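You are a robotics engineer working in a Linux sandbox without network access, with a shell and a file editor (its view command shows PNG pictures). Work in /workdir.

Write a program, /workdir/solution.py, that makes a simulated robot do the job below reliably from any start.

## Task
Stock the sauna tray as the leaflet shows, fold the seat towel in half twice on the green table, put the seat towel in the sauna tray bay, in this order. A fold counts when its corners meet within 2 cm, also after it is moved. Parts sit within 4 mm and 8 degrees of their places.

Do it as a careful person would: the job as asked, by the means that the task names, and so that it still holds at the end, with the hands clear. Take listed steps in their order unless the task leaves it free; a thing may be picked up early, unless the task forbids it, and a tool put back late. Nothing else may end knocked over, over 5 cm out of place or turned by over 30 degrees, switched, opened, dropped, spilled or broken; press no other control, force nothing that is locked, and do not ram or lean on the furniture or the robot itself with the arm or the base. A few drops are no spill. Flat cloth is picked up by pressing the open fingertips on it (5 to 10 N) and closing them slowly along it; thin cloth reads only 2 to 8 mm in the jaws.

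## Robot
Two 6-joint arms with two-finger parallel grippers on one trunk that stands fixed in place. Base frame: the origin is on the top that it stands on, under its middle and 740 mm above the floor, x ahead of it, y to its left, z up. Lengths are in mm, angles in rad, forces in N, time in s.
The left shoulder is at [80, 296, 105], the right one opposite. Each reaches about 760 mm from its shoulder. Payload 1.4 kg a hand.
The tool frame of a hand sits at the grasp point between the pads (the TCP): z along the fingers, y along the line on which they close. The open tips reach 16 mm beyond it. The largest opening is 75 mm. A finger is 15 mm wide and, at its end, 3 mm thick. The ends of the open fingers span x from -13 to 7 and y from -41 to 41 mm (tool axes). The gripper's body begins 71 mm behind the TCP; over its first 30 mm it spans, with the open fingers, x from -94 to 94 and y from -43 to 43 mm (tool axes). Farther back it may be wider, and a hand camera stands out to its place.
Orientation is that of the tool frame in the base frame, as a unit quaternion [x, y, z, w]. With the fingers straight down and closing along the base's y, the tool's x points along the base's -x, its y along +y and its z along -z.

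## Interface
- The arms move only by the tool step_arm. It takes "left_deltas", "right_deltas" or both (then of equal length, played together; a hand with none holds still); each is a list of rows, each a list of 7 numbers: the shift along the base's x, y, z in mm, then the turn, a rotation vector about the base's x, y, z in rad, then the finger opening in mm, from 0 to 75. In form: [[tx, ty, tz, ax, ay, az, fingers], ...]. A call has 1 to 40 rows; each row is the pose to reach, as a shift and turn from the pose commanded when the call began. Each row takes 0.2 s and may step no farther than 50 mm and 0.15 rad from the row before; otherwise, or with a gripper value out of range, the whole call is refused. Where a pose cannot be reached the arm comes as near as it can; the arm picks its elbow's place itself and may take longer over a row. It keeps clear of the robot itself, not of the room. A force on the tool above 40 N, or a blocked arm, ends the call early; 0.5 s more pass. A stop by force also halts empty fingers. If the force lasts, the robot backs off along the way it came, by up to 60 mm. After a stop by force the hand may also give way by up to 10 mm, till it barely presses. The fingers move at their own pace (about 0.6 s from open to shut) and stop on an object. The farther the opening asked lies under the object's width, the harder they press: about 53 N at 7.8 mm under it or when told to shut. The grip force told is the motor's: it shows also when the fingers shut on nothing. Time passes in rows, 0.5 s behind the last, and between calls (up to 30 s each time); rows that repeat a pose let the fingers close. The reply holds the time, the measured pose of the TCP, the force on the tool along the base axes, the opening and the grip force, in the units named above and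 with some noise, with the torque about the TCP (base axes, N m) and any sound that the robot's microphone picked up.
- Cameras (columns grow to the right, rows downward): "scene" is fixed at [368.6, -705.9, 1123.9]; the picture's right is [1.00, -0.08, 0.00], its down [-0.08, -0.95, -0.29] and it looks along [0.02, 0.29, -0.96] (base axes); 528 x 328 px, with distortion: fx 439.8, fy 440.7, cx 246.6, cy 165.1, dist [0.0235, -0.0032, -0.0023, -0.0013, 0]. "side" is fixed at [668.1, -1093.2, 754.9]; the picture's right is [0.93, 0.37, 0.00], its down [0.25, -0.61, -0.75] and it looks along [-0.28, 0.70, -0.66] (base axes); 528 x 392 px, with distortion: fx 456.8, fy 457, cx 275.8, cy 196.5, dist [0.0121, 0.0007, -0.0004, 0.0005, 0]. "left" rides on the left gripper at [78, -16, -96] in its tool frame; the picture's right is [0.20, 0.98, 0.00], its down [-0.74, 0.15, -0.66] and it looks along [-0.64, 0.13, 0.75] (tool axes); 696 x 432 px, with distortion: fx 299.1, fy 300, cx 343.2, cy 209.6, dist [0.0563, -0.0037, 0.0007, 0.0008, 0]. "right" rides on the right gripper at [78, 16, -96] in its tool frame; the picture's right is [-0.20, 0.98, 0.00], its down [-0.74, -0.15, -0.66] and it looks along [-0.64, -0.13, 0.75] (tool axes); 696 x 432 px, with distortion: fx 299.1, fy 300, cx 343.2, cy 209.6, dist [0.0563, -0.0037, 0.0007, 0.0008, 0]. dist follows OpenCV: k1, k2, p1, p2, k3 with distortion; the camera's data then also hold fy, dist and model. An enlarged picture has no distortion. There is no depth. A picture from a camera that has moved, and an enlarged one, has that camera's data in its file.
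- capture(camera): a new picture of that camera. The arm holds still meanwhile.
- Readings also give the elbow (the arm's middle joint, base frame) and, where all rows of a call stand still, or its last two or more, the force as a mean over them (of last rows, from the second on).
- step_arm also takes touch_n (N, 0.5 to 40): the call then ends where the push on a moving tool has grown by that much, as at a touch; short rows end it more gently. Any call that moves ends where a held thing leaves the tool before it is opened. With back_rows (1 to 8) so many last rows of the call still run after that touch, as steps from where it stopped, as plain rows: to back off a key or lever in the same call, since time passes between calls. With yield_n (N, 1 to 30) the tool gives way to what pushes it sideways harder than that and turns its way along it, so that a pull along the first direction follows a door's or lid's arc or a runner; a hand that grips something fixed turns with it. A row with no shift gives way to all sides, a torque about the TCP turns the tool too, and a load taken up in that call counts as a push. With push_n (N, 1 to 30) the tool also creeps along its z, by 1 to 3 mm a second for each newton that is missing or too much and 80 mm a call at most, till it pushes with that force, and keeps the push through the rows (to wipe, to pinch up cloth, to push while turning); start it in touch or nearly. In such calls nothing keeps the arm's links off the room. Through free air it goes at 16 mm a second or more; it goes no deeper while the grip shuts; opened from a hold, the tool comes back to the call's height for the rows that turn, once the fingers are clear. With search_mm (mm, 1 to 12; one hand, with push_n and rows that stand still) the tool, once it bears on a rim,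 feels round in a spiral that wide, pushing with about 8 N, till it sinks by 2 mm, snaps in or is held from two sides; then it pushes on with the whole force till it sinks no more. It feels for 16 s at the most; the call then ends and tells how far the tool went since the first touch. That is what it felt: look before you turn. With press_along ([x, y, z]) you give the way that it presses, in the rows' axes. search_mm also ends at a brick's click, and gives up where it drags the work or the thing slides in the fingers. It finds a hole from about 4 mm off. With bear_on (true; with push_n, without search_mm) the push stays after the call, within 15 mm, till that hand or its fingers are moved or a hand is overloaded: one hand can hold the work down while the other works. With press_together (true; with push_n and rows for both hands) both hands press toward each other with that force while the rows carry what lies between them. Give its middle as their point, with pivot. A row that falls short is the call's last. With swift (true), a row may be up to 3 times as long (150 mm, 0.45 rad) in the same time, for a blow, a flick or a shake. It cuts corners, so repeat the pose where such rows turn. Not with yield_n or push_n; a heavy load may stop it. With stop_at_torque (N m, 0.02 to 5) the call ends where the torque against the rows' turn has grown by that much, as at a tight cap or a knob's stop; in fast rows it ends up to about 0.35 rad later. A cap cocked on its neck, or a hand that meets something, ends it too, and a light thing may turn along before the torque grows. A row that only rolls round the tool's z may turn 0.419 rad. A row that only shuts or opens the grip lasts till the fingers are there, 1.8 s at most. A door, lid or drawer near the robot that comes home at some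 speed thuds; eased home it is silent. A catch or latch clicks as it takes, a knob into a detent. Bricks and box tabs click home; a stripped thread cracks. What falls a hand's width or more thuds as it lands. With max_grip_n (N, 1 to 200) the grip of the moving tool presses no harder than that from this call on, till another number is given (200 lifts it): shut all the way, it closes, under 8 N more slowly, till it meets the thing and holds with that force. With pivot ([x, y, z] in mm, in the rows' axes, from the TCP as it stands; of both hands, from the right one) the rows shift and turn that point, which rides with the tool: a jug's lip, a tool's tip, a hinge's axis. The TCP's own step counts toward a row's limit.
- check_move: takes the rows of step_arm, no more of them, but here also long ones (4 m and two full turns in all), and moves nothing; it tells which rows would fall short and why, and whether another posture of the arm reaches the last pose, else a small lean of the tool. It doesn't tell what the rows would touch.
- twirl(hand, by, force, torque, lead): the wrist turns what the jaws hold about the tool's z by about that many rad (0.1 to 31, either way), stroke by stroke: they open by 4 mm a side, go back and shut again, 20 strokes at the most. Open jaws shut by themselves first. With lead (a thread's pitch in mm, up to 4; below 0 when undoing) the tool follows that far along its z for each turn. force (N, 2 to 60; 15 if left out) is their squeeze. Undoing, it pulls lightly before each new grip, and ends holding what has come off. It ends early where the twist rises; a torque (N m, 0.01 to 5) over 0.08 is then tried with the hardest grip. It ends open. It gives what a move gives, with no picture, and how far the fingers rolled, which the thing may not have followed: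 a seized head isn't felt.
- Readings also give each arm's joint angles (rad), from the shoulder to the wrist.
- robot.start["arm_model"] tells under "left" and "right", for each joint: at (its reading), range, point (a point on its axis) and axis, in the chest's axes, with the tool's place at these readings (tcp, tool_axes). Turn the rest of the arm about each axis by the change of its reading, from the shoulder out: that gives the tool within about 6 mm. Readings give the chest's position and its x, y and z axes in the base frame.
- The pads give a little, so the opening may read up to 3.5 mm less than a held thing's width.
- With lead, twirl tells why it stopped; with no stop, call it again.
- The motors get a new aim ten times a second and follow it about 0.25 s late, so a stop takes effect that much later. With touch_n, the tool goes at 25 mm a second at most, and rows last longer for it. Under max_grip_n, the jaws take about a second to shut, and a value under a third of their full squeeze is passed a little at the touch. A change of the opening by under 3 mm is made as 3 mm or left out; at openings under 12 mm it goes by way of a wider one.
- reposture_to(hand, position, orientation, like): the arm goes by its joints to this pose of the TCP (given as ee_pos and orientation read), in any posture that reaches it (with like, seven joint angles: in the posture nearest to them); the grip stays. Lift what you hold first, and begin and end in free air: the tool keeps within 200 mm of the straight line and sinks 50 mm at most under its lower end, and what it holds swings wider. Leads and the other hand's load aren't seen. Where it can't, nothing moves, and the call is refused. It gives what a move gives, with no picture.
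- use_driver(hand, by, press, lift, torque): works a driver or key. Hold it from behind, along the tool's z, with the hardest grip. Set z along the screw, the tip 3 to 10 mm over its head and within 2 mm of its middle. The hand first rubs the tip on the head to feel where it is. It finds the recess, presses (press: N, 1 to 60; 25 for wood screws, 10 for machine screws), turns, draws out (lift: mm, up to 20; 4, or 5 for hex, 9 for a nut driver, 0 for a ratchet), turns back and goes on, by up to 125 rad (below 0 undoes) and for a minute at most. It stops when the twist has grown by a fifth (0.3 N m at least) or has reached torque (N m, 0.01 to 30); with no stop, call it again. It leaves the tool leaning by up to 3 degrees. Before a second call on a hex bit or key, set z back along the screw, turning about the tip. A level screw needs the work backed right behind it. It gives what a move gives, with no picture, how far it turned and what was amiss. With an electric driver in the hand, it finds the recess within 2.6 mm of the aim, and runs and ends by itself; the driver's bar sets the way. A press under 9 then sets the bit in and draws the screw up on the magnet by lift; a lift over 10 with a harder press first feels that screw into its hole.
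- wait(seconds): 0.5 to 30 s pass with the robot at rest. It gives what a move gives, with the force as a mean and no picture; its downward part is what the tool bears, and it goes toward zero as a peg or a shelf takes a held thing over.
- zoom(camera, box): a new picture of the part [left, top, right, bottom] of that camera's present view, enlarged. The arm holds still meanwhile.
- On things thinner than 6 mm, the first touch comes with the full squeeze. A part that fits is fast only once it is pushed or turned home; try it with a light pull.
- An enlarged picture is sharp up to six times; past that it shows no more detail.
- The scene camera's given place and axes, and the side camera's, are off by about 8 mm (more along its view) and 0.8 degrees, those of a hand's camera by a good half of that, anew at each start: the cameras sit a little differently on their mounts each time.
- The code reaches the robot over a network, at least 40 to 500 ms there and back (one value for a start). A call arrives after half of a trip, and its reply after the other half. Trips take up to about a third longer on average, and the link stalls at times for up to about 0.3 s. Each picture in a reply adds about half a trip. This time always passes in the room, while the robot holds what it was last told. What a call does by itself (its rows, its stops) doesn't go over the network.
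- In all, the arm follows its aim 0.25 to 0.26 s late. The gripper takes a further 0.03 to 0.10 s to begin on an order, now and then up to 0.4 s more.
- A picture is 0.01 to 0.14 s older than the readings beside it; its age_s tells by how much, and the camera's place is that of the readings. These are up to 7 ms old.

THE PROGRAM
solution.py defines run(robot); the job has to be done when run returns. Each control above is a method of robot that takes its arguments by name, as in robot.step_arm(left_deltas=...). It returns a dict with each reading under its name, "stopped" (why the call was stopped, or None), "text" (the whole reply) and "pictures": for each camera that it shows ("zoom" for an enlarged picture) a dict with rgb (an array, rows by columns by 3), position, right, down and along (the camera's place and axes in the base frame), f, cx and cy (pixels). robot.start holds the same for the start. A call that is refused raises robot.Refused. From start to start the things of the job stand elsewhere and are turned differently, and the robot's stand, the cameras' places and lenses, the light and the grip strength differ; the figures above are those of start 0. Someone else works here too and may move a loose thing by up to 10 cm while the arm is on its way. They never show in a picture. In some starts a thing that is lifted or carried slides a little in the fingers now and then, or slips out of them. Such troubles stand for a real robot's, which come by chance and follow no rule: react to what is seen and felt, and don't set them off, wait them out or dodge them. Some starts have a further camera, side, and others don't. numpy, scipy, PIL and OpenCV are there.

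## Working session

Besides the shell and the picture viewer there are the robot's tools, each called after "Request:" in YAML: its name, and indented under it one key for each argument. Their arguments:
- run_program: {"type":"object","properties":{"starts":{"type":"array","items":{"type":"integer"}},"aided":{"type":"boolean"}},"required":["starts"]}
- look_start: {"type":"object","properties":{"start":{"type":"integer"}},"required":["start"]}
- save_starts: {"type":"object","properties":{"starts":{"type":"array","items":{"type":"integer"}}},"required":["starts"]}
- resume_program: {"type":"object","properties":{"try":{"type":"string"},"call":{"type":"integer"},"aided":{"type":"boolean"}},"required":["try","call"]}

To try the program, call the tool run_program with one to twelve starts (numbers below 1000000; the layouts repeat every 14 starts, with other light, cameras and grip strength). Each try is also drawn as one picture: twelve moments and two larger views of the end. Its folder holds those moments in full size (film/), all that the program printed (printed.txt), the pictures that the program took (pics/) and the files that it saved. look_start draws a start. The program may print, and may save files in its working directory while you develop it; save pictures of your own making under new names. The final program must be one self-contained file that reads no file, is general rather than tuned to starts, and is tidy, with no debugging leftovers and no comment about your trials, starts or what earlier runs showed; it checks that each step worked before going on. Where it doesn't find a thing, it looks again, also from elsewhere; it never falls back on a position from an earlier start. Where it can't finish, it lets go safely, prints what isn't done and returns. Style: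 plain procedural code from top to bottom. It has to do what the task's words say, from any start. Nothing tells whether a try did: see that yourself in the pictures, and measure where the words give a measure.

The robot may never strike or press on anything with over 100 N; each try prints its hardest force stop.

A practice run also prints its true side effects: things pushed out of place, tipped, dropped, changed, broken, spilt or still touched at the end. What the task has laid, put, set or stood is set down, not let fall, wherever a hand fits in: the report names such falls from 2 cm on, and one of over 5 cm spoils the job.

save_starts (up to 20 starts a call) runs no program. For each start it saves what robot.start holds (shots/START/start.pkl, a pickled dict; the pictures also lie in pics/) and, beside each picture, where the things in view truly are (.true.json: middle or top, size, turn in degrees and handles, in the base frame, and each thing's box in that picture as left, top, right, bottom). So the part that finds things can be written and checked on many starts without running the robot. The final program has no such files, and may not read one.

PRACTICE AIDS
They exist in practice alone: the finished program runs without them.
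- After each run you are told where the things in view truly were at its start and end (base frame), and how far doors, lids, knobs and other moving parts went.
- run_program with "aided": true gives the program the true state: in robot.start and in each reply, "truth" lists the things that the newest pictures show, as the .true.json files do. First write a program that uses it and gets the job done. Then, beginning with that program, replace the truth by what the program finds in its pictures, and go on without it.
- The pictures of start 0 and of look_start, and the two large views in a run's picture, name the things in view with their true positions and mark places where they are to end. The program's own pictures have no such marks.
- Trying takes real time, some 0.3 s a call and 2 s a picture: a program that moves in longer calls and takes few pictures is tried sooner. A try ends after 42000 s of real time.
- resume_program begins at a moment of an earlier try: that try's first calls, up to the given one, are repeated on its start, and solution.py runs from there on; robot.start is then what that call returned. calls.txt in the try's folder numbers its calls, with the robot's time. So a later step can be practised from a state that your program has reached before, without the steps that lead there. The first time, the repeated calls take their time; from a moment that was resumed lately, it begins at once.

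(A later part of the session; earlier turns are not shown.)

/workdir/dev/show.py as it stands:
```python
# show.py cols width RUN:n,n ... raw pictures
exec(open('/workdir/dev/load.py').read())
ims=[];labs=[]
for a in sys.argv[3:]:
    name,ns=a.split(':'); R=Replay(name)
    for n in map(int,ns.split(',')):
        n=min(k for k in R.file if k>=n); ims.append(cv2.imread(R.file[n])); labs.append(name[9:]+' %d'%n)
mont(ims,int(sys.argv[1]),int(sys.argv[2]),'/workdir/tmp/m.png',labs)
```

View /workdir/tmp/m.png

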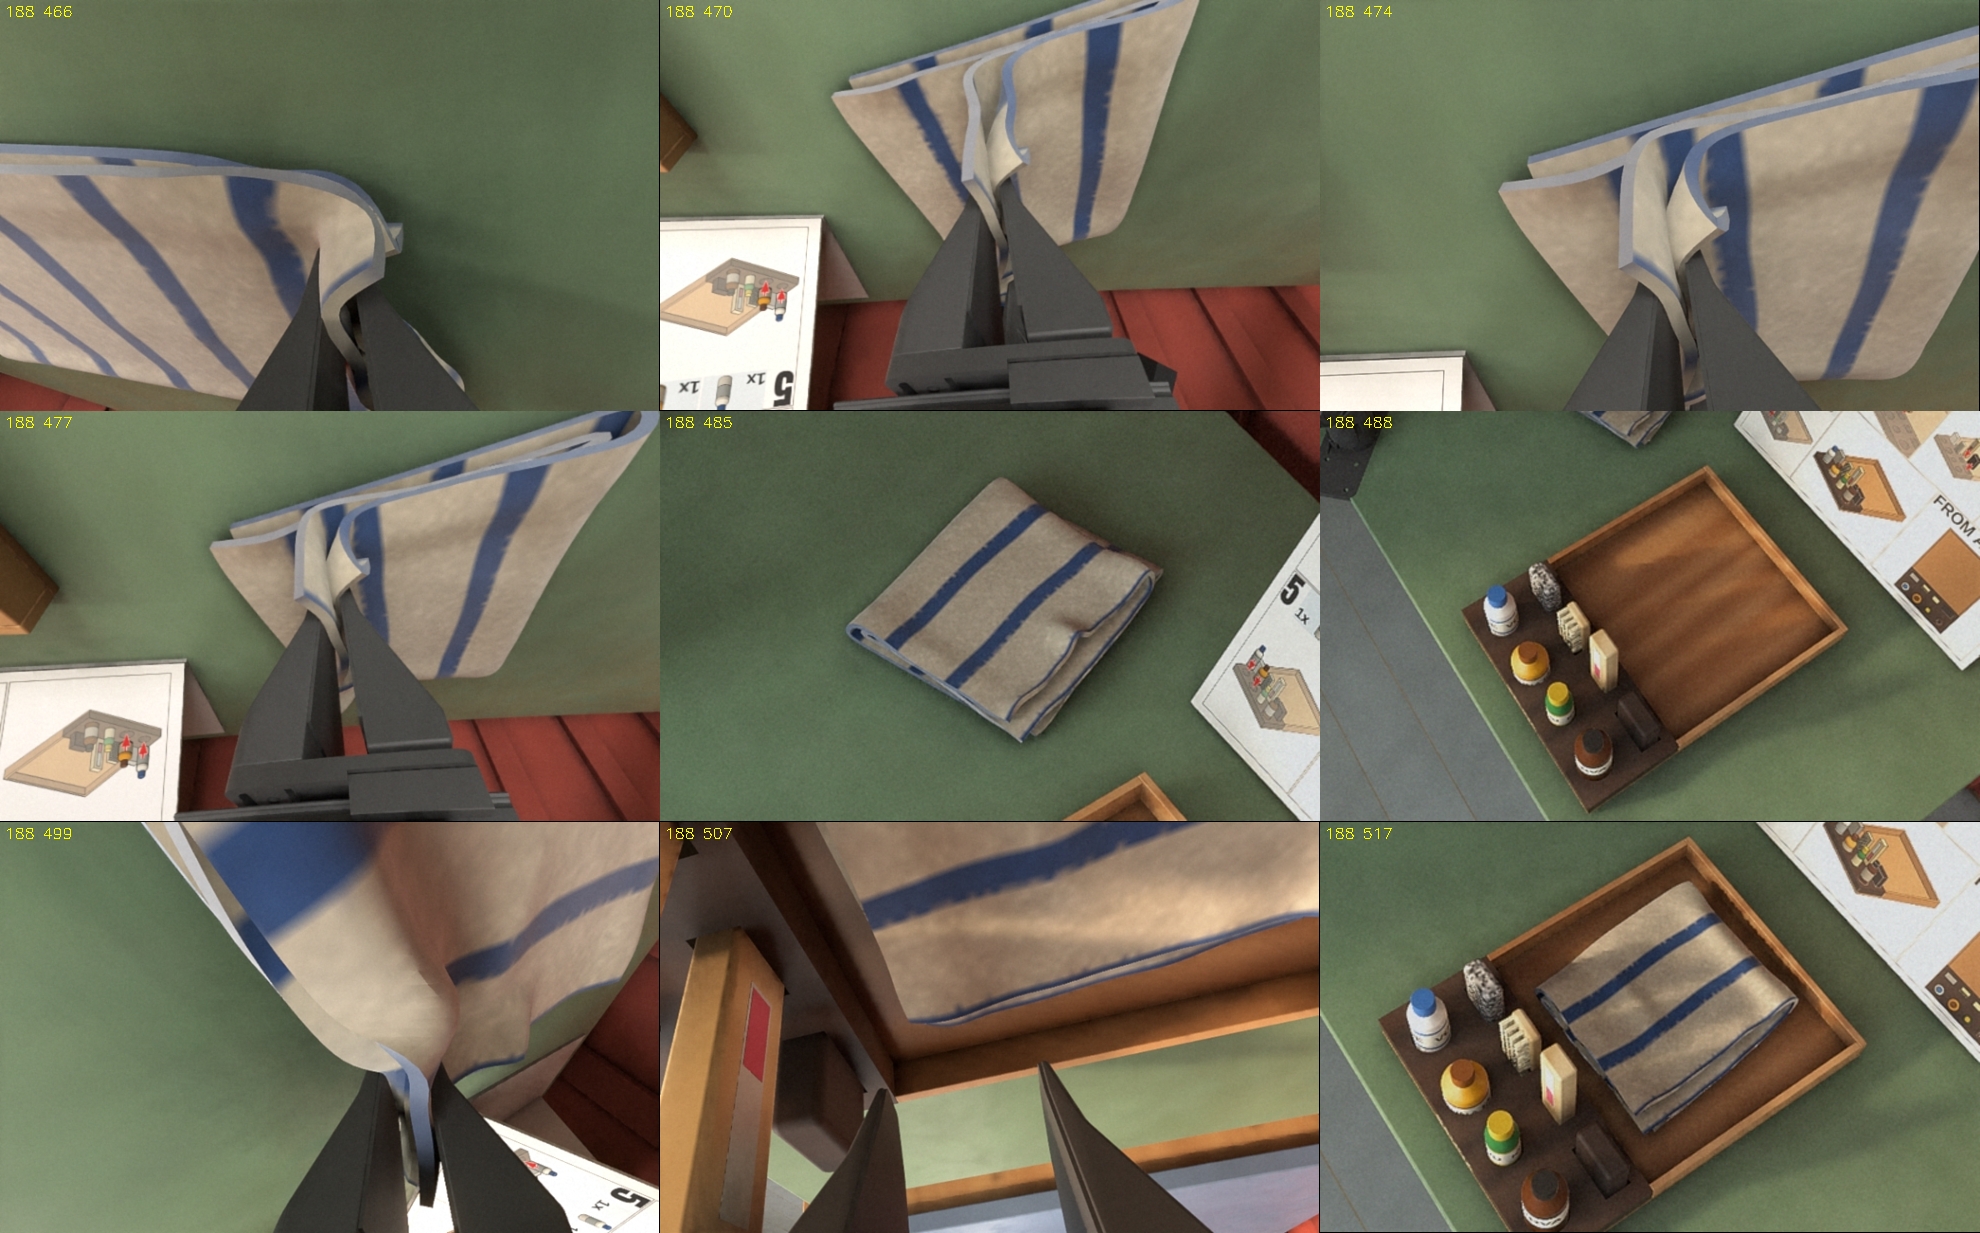

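```bash
cd /workdir; cat dev/lay.py; python dev/lay.py 9 085_start193 085_start201; for r in 193 201; do grep -E "CHOSE|PLEAT|TOOK|STRETCH [0-9]" runs/085_start$r/log.txt | cut -c1-100 | head -54; done
```

```text
# lay.py count RUN...: the towel from above before each choice, in the base frame, with true corners (numbered) and chosen pinches
exec(open('/workdir/dev/load.py').read())
ims=[];labs=[]; N=int(sys.argv[1])
def top(v,o=(540,330),s=0.55):
    M=v.lens@(inv(v.pose)@np.array([[0,-1/s,0,o[0]],[-1/s,0,0,o[1]],[0,0,-1,6],[0,0,0,1]]))[:3,[0,1,3]]
    return cv2.warpPerspective(v.im,M,(int(700*s),int(520*s)),flags=cv2.WARP_INVERSE_MAP|cv2.INTER_LINEAR),lambda p:(int((o[1]-p[1])*s),int((o[0]-p[0])*s))
for name in sys.argv[2:]:
    name,_,skip=name.partition(':'); R=Replay(name); log=open(R.folder+'/log.txt').read().split('\n'); rows=[]
    for i,l in enumerate(log):
        w=l.split()
        if ' outline s' in l: n=int(w[3][1:])
        if 'CHOSE' in l: rows.append([n,eval(l.split('CHOSE')[1]),''])
        if 'FIRST_FOLD' in l: rows.append([n,{},'F1'])
        if 'STRETCH ' in l and rows: rows[-1][2]+=' '+w[-1]
    rows=rows[int(skip or 0):][:N]
    for n,ch,lab in rows:
        v=R.view(n); v.im=np.ascontiguousarray(pic(R.reply(n))['rgb'][:,:,::-1]); im,px=top(v)
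        for k,c in enumerate(R.truth(n).get('seat towel',{}).get('own_corners',[])): cv2.circle(im,px(c),2,(0,0,255),-1); cv2.putText(im,str(k),px(c),0,0.5,(0,0,255),2)
        for h,p in ch.items(): cv2.circle(im,px([float(x) for x in p.split()]),9,(255,255,0) if h=='left' else (0,255,255),2)
        ims.append(im); labs.append('%s %d%s'%(name[9:],n,lab))
    for _ in range(N-len(rows)): ims.append(0*ims[-1]); labs.append('')
mont(ims,N,1700//N if N>4 else 385,'/workdir/tmp/m.png',labs)
289 t544 CHOSE {'left': '355 -27', 'right': '254 -254'}
302 t567 PLEAT left 5.7
310 t579 TOOK left [3] 9 3 13 gap 4.2
320 t600 PLEAT right 0.0
329 t614 TOOK right [2] 2 4 2 gap 2.7
339 t640 STRETCH 321
356 t680 CHOSE {'left': '304 129', 'right': '293 -203'}
365 t701 PLEAT left 0.2
373 t713 TOOK left [0] -2 -3 -1 gap 2.7
384 t736 PLEAT right 0.0
394 t750 TOOK right [1] 0 4 9 gap 3.6
401 t768 STRETCH 286
426 t811 TOOK left [3] -4 -3 11 gap 3.0
438 t832 TOOK right [2] -12 3 10 gap 2.7
473 t897 TOOK left []  gap 4.8
486 t924 TOOK right [0 3] 15 5 11 | 7 0 -16 gap 6.0
518 t988 TOOK right [0 1 2 3] -34 -3 -12 | -22 -17 20 | -38 -17 10 | -35 -10 5 gap 11.1
322 t686 CHOSE {'left': '341 1', 'right': '243 -243'}
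333 t709 PLEAT left 0.1
343 t725 TOOK left [3] -8 -3 12 gap 3.8
353 t748 PLEAT right 3.2
362 t763 TOOK right [2] -3 -1 11 gap 3.4
371 t789 STRETCH 307
389 t838 CHOSE {'left': '210 -19', 'right': '265 -282'}
401 t864 PLEAT left 1.2
411 t879 TOOK left []  gap 2.9
422 t904 PLEAT right 3.9
431 t919 TOOK right [1] 32 42 5 gap 5.3
437 t938 STRETCH 278
455 t988 CHOSE {'left': '267 131', 'right': '327 -205'}
464 t1008 PLEAT left 0.0
471 t1020 TOOK left [3] 35 -15 -25 gap 2.9
482 t1046 PLEAT right 6.9
491 t1061 TOOK right []  gap 4.3
498 t1082 STRETCH 324
516 t1131 CHOSE {'left': '235 -0', 'right': '282 -267'}
525 t1152 PLEAT left 1.9
534 t1167 TOOK left [0] 27 46 28 gap 5.0
544 t1190 PLEAT right 2.3
552 t1204 TOOK right [1] 20 32 -1 gap 4.8
558 t1223 STRETCH 270
576 t1273 CHOSE {'left': '227 100', 'right': '363 -212'}
587 t1297 PLEAT left 1.6
594 t1309 TOOK left [3] 56 4 20 gap 4.8
604 t1333 PLEAT right 2.1
612 t1346 TOOK right [2] -65 0 16 gap 3.4
619 t1366 STRETCH 304
637 t1415 CHOSE {'left': '229 7', 'right': '327 -243'}
650 t1441 PLEAT left 2.0
660 t1457 TOOK left [0] 26 19 23 gap 4.6
670 t1481 PLEAT right 2.4
680 t1497 TOOK right [1] 36 31 8 gap 3.8
686 t1516 STRETCH 256
703 t1563 CHOSE {'left': '431 113', 'right': '458 -178'}
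715 t1589 PLEAT left 2.6
725 t1605 TOOK left [0] 28 -36 -20 gap 4.3
738 t1634 PLEAT right 8.7
744 t1645 TOOK right []  gap 0.0
756 t1668 PLEAT right 9.0
766 t1685 TOOK right [1] 37 49 6 gap 7.7
775 t1710 STRETCH 301
793 t1759 CHOSE {'left': '503 39', 'right': '397 -251'}
804 t1786 PLEAT left 1.5
814 t1801 TOOK left [0] 9 -43 21 gap 3.8
825 t1827 PLEAT right 0.7
833 t1841 TOOK right []  gap 4.1
839 t1859 STRETCH 291
861 t1907 TOOK left [0 3] 9 55 23 | -3 4 -3 gap 2.6
873 t1930 TOOK right [2] -16 0 3 gap 2.9
905 t2002 TOOK left []  gap 4.6
918 t2033 TOOK right [0 3] 17 18 11 | 22 -10 -16 gap 6.0
```

View /workdir/tmp/m.png

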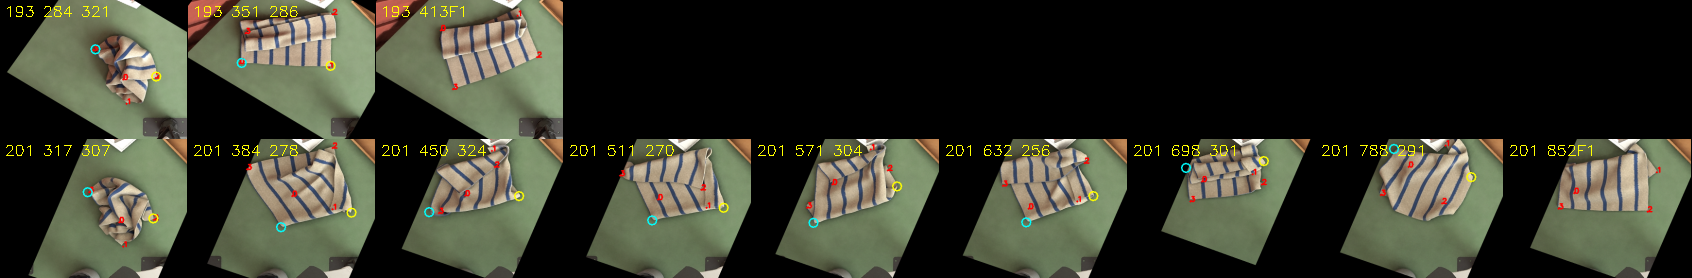

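```bash
cd /workdir; python dev/lay.py 4 085_start193 085_start201 085_start201:4; sed -n '/^329 t614 TOOK/,/^356/p' runs/085_start193/log.txt | cut -c1-150; python - <<'EOF'
import cv2
a=cv2.imread('/workdir/tmp/m.png'); cv2.imwrite('/workdir/tmp/m2.png',a)
EOF
python dev/show.py 4 480 085_start193:292,310,341,342 085_start201:347,362,373,374
```

```text
329 t614 TOOK right [2] 2 4 2 gap 2.7
329 t614 LAY_OUT
330 t619   step l 20 d -30.7 13.6 147.4 at 324 -24 164 F -1 0 0 gap 3.6 52.0  
330 t619   step r 20 d -8.4 6.4 150.4 at 259 -223 168 F 1 0 -1 gap 2.4 51.8  
331 t624   step l 20 d -94.3 23.8 191.5 at 232 1 355 F 0 1 -1 gap 3.3 51.9  
331 t624   step r 20 d -21.4 19.4 204.6 at 234 -203 371 F -0 0 0 gap 2.4 52.0  
332 t625   step l 5 d -22.5 0.5 45.4 at 209 1 402 F 1 0 -2 gap 3.3 52.3  
332 t625   step r 5 d 0.2 5.1 49.6 at 237 -198 422 F -0 1 -1 gap 2.4 52.3  
332 t625 STRETCH
333 t628   step l 10 d -3.3 14.2 -0.9 at 204 14 401 F -0 -1 1 gap 3.3 52.1  
333 t628   step r 10 d -0.1 -13.8 -2.4 at 236 -211 418 F -0 -0 1 gap 2.4 51.5  
334 t630   step l 6 d -2.3 14.1 -0.5 at 202 28 400 F 0 -0 -1 gap 3.6 52.3  
334 t630   step r 6 d 4.1 -13.3 2.4 at 240 -225 422 F 0 -0 0 gap 2.4 51.7  
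335 t632   step l 6 d -2.6 13.6 -0.6 at 200 41 400 F -0 0 0 gap 3.6 51.9  
335 t632   step r 6 d 3.0 -13.8 -2.1 at 243 -237 421 F 0 -0 -1 gap 2.4 51.8  
336 t634   step l 6 d -2.7 13.3 0.0 at 198 54 401 F -1 -0 -0 gap 3.6 51.8  
336 t634   step r 6 d 2.1 -14.5 -1.3 at 245 -251 418 F 0 -0 -1 gap 2.4 52.5  
337 t636   step l 6 d -4.0 12.9 -1.0 at 194 63 401 F 1 -3 1 gap 3.6 51.6  
337 t636   step r 6 d 3.3 -14.3 1.0 at 249 -258 418 F 0 3 0 gap 2.4 51.8  
338 t638   step l 7 d -1.6 12.7 -1.8 at 194 67 407 F 3 -6 0 gap 3.6 52.5  
338 t638   step r 7 d 1.3 -15.4 0.3 at 252 -262 418 F -2 6 0 gap 2.4 52.0  
339 t640   step l 3 d 4.4 -21.2 -7.1 at 196 56 393 F 0 -0 -2 gap 3.6 52.3  
339 t640   step r 3 d -8.2 19.4 0.7 at 243 -260 421 F 0 1 -1 gap 2.4 51.9  
339 t640 STRETCH 321
340 t643   step l 14 d 191.8 42.9 -114.4 at 388 94 278 F 0 -2 -1 gap 3.3 52.5  
340 t643   step r 14 d 205.5 42.6 -128.0 at 448 -217 295 F -2 2 -3 gap 2.4 51.9  
343 t648   step l 19 d 12.9 8.5 -247.1 at 400 102 33 F -2 -2 4 gap 3.0 52.3  
343 t648   step r 19 d 18.7 1.9 -255.3 at 466 -215 39 F -2 1 0 gap 2.4 51.3  
344 t648 GRIP right [2] -6 2 1 gap 2.4
344 t648 LET_DOWN
345 t650   step l 4 d 14.7 12.8 3.0 at 414 120 33 F -2 0 -0 gap 43.8 0.6  
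345 t650   step r 4 d 19.0 -6.6 3.1 at 486 -226 42 F -2 0 0 gap 44.4 0.0  
346 t652   step l 5 d -3.2 -0.9 66.5 at 411 122 97 F 0 0 -0 gap 43.8 0.1  
346 t652   step r 5 d -2.9 -1.8 64.9 at 483 -229 106 F 3 0 0 gap 44.4 0.0  
347 t655   step l 11 d -245.2 78.8 188.3 at 165 198 286 F 0 1 1 gap 43.8 0.0  
348 t660   step r 20 d -296.0 -442.1 134.3 at 188 -669 240 F 0 1 -1 gap 44.4 0.1  
349 t664   step r 15 d -355.8 113.1 91.1 at -169 -558 330 F -0 -1 1 gap 44.4 0.2  
351 t664  outline s351 530 TRUE 302 137 5 | 289 -199 3 | 487 -211 24 | 416 115 20 open 0.48
351 t664  corner 304 132 square 94 runs [172 220] true#0 err 2.2 -4.7 0.0
351 t664  corner 293 -203 square 88 runs [220 112] true#1 err 3.6 -4.1 2.0
352 t670   step r 20 d 401.3 27.5 -32.2 at 233 -530 300 F 0 -1 1 gap 14.4 0.1  
353 t672   step r 11 d 85.5 182.5 -15.5 at 318 -347 285 F 1 1 0 gap 14.4 0.2  
355 t678   step r 20 d -247.5 -262.0 26.0 at 69 -608 310 F 1 1 -0 gap 14.4 0.0  
356 t680   step r 11 d -237.4 52.9 22.1 at -166 -555 331 F -0 -1 0 gap 14.4 0.1  
```

View /workdir/tmp/m2.png

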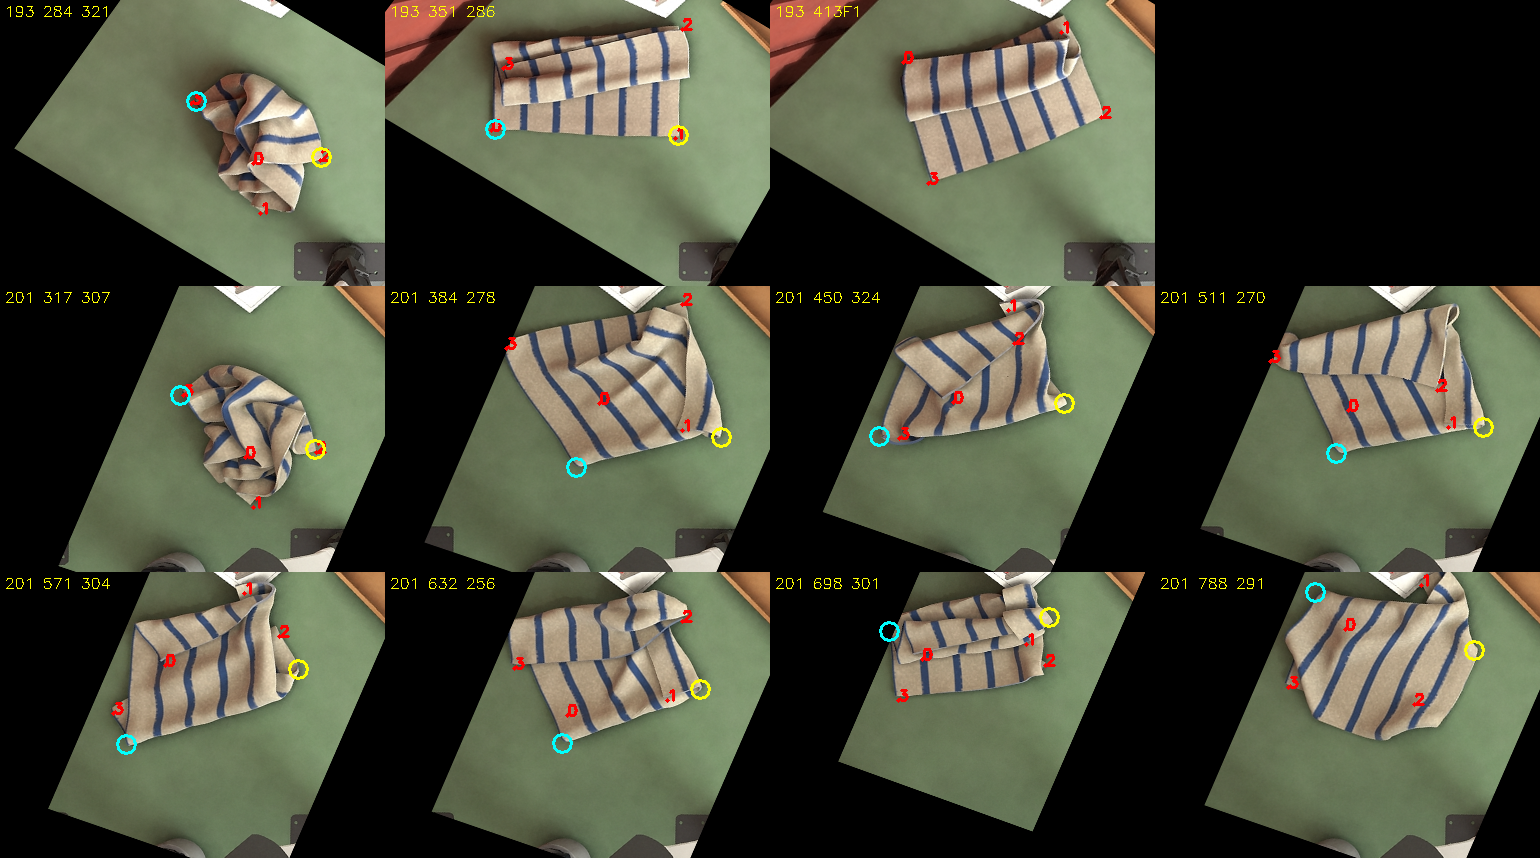

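View /workdir/tmp/m.png

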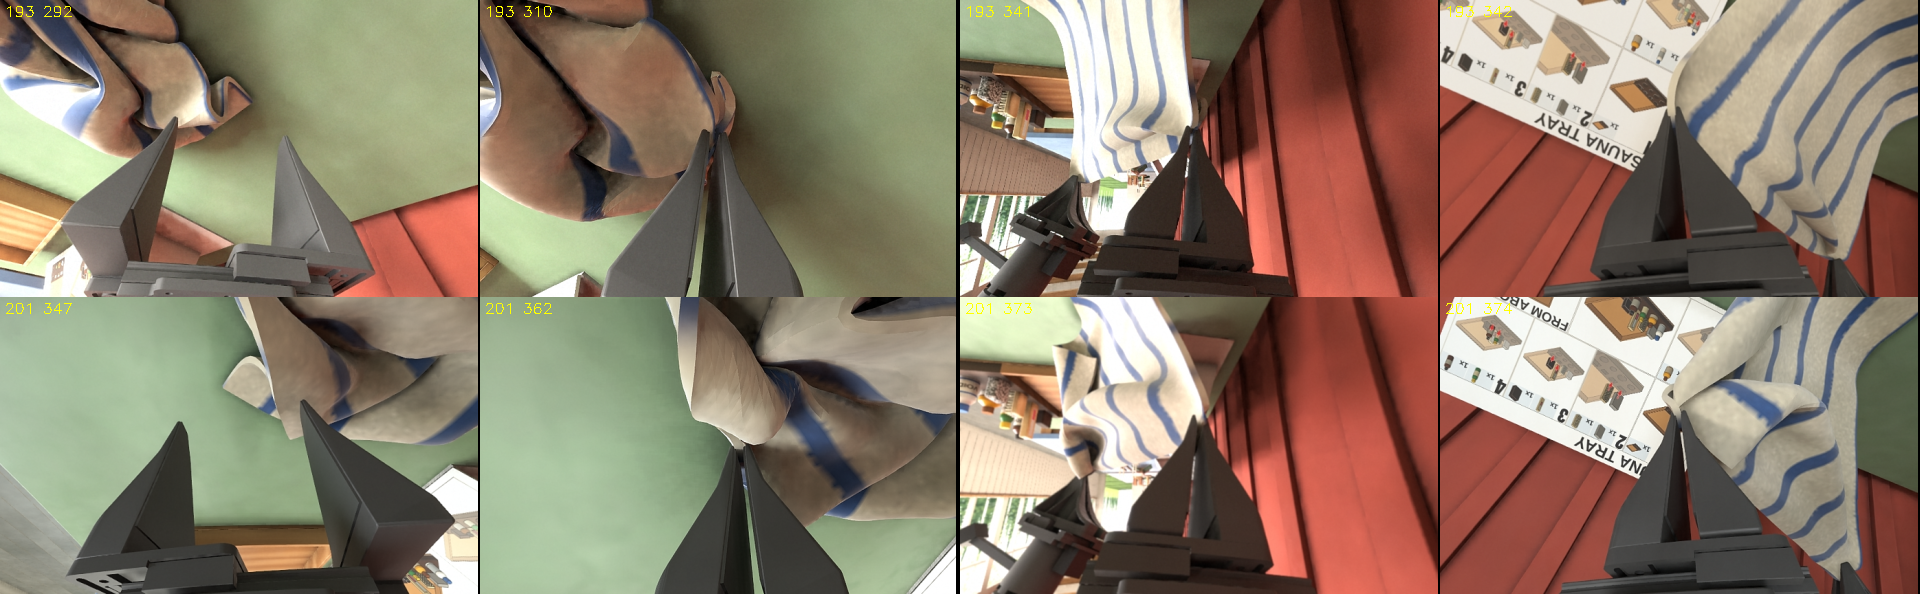

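```bash
cd /workdir; for d in runs/08[345]_*; do s=${d##*start}; echo -n "L$((s%14)) $s: "; awk '/CHOSE/{c++} /STRETCH [0-9]/{if(c==1){print "S",$4; exit}} c==1&&/PLEAT/{printf "%s pleat %s ",$4,$5} c==1&&/TOOK/{$1="";$2="";$3="";printf "%s | ",$0}' $d/log.txt; echo; done | grep -v '^$' | sort -V; grep -n "depth in" dev/src_070/90_cloth.py dev/src_077/90_cloth.py; ls dev | head -80 | tr '\n' ' '
```

```text
L0 182: 
L1 183: left pleat 0.2    left [3] -4 -0 11 gap 3.0 | right pleat 0.0    right [2] -0 -3 5 gap 2.6 | S 310
L2 184: left pleat 1.5    left [3] 1 -3 14 gap 3.0 | right pleat 0.0    right [2] -1 -0 11 gap 2.5 | S 311
L3 185: left pleat 1.6    left [3] -8 1 13 gap 3.1 | right pleat 0.1    right [2] -2 2 5 gap 2.5 | S 305
L4 186: left pleat 0.5    left [3] -4 6 10 gap 3.1 | right pleat 0.0    right [2] -1 3 11 gap 2.7 | S 311
L4 200: left pleat 0.8    left [3] -3 3 12 gap 2.9 | right pleat 0.0    right [2] -1 3 10 gap 2.6 | S 314
L5 187: left pleat 0.2    left [3] -9 0 13 gap 3.9 | right pleat 3.3    right [2] -1 0 10 gap 3.4 | S 309
L5 201: left pleat 0.1    left [3] -8 -3 12 gap 3.8 | right pleat 3.2    right [2] -3 -1 11 gap 3.4 | S 307
L6 174: left pleat 1.1    left [3] -3 3 13 gap 2.8 | right pleat 0.0    right [2] -3 1 10 gap 2.7 | S 320
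L6 188: left pleat 1.0    left [3] -5 0 10 gap 3.1 | right pleat 0.0    right [2] -3 1 12 gap 2.5 | S 321
L7 189: left pleat 1.4    left [3] -3 3 14 gap 2.7 | right pleat 0.1    right [2] 0 -1 6 gap 2.5 | S 304
L8 176: left pleat 0.0    left [3] -5 0 9 gap 3.0 | right pleat 0.2    right [2] -1 -0 9 gap 2.5 | S 310
L8 190: left pleat 0.0    left [3] -4 -3 13 gap 2.9 | right pleat 0.0    right [2] -2 -1 10 gap 2.3 | S 318
L9 191: left pleat 5.3    left [3] 6 1 12 gap 2.3 | right pleat 0.4    right [2] 1 -5 1 gap 2.6 | S 314
L10 178: left pleat 0.7    left [3] -3 0 9 gap 2.8 | right pleat 0.0    right [2] -2 -3 5 gap 2.4 | S 309
L10 192: left pleat 1.7    left [3] 1 1 14 gap 2.9 | right pleat 0.0    right [2] -3 -1 5 gap 2.5 | S 319
L11 179: left pleat 1.7    left [3] -1 7 13 gap 3.0 | right pleat 0.0    right [2] -3 4 10 gap 2.6 | S 311
L11 193: left pleat 5.7    left [3] 9 3 13 gap 4.2 | right pleat 0.0    right [2] 2 4 2 gap 2.7 | S 321
L12 180: 
L12 194: left pleat 4.6    left [3] -1 2 8 gap 2.1 | right pleat 0.0    right [2] 1 1 5 gap 2.5 | S 324
L13 181: left pleat 1.2    left [3] -1 0 12 gap 3.0 | right pleat 0.0    right [2] -1 -2 2 gap 2.5 | S 305
dev/src_070/90_cloth.py:291:    for depth in np.array([26, 33, 40]) + 5 * tip.layers:
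dev/src_077/90_cloth.py:291:    for depth in np.array([26, 33, 40]) + 5 * tip.layers:
build.sh calfit.py cm.py crop.py dry.py e1.py e2.py e3.py e4.py ed.py ends.py exp1.py exp2.py exp3.py explib.py gm.py gripview.py held_data.py hooks.py kin.py lastpics.py lay.py lk.py load.py looks.py mont.py names.py ov.py ov2.py rp.py show.py spr.py src src_070 src_077 src_083 src_084 src_085 sum.sh t1.py t10.py t100.py t101.py t102.py t103.py t104.py t105.py t106.py t107.py t108.py t109.py t11.py t110.py t111.py t112.py t113.py t114.py t115.py t116.py t117.py t118.py t119.py t12.py t120.py t121.py t122.py t123.py t124.py t125.py t126.py t127.py t128.py t129.py t13.py t130.py t131.py t132.py t133.py t134.py t135.py 
```

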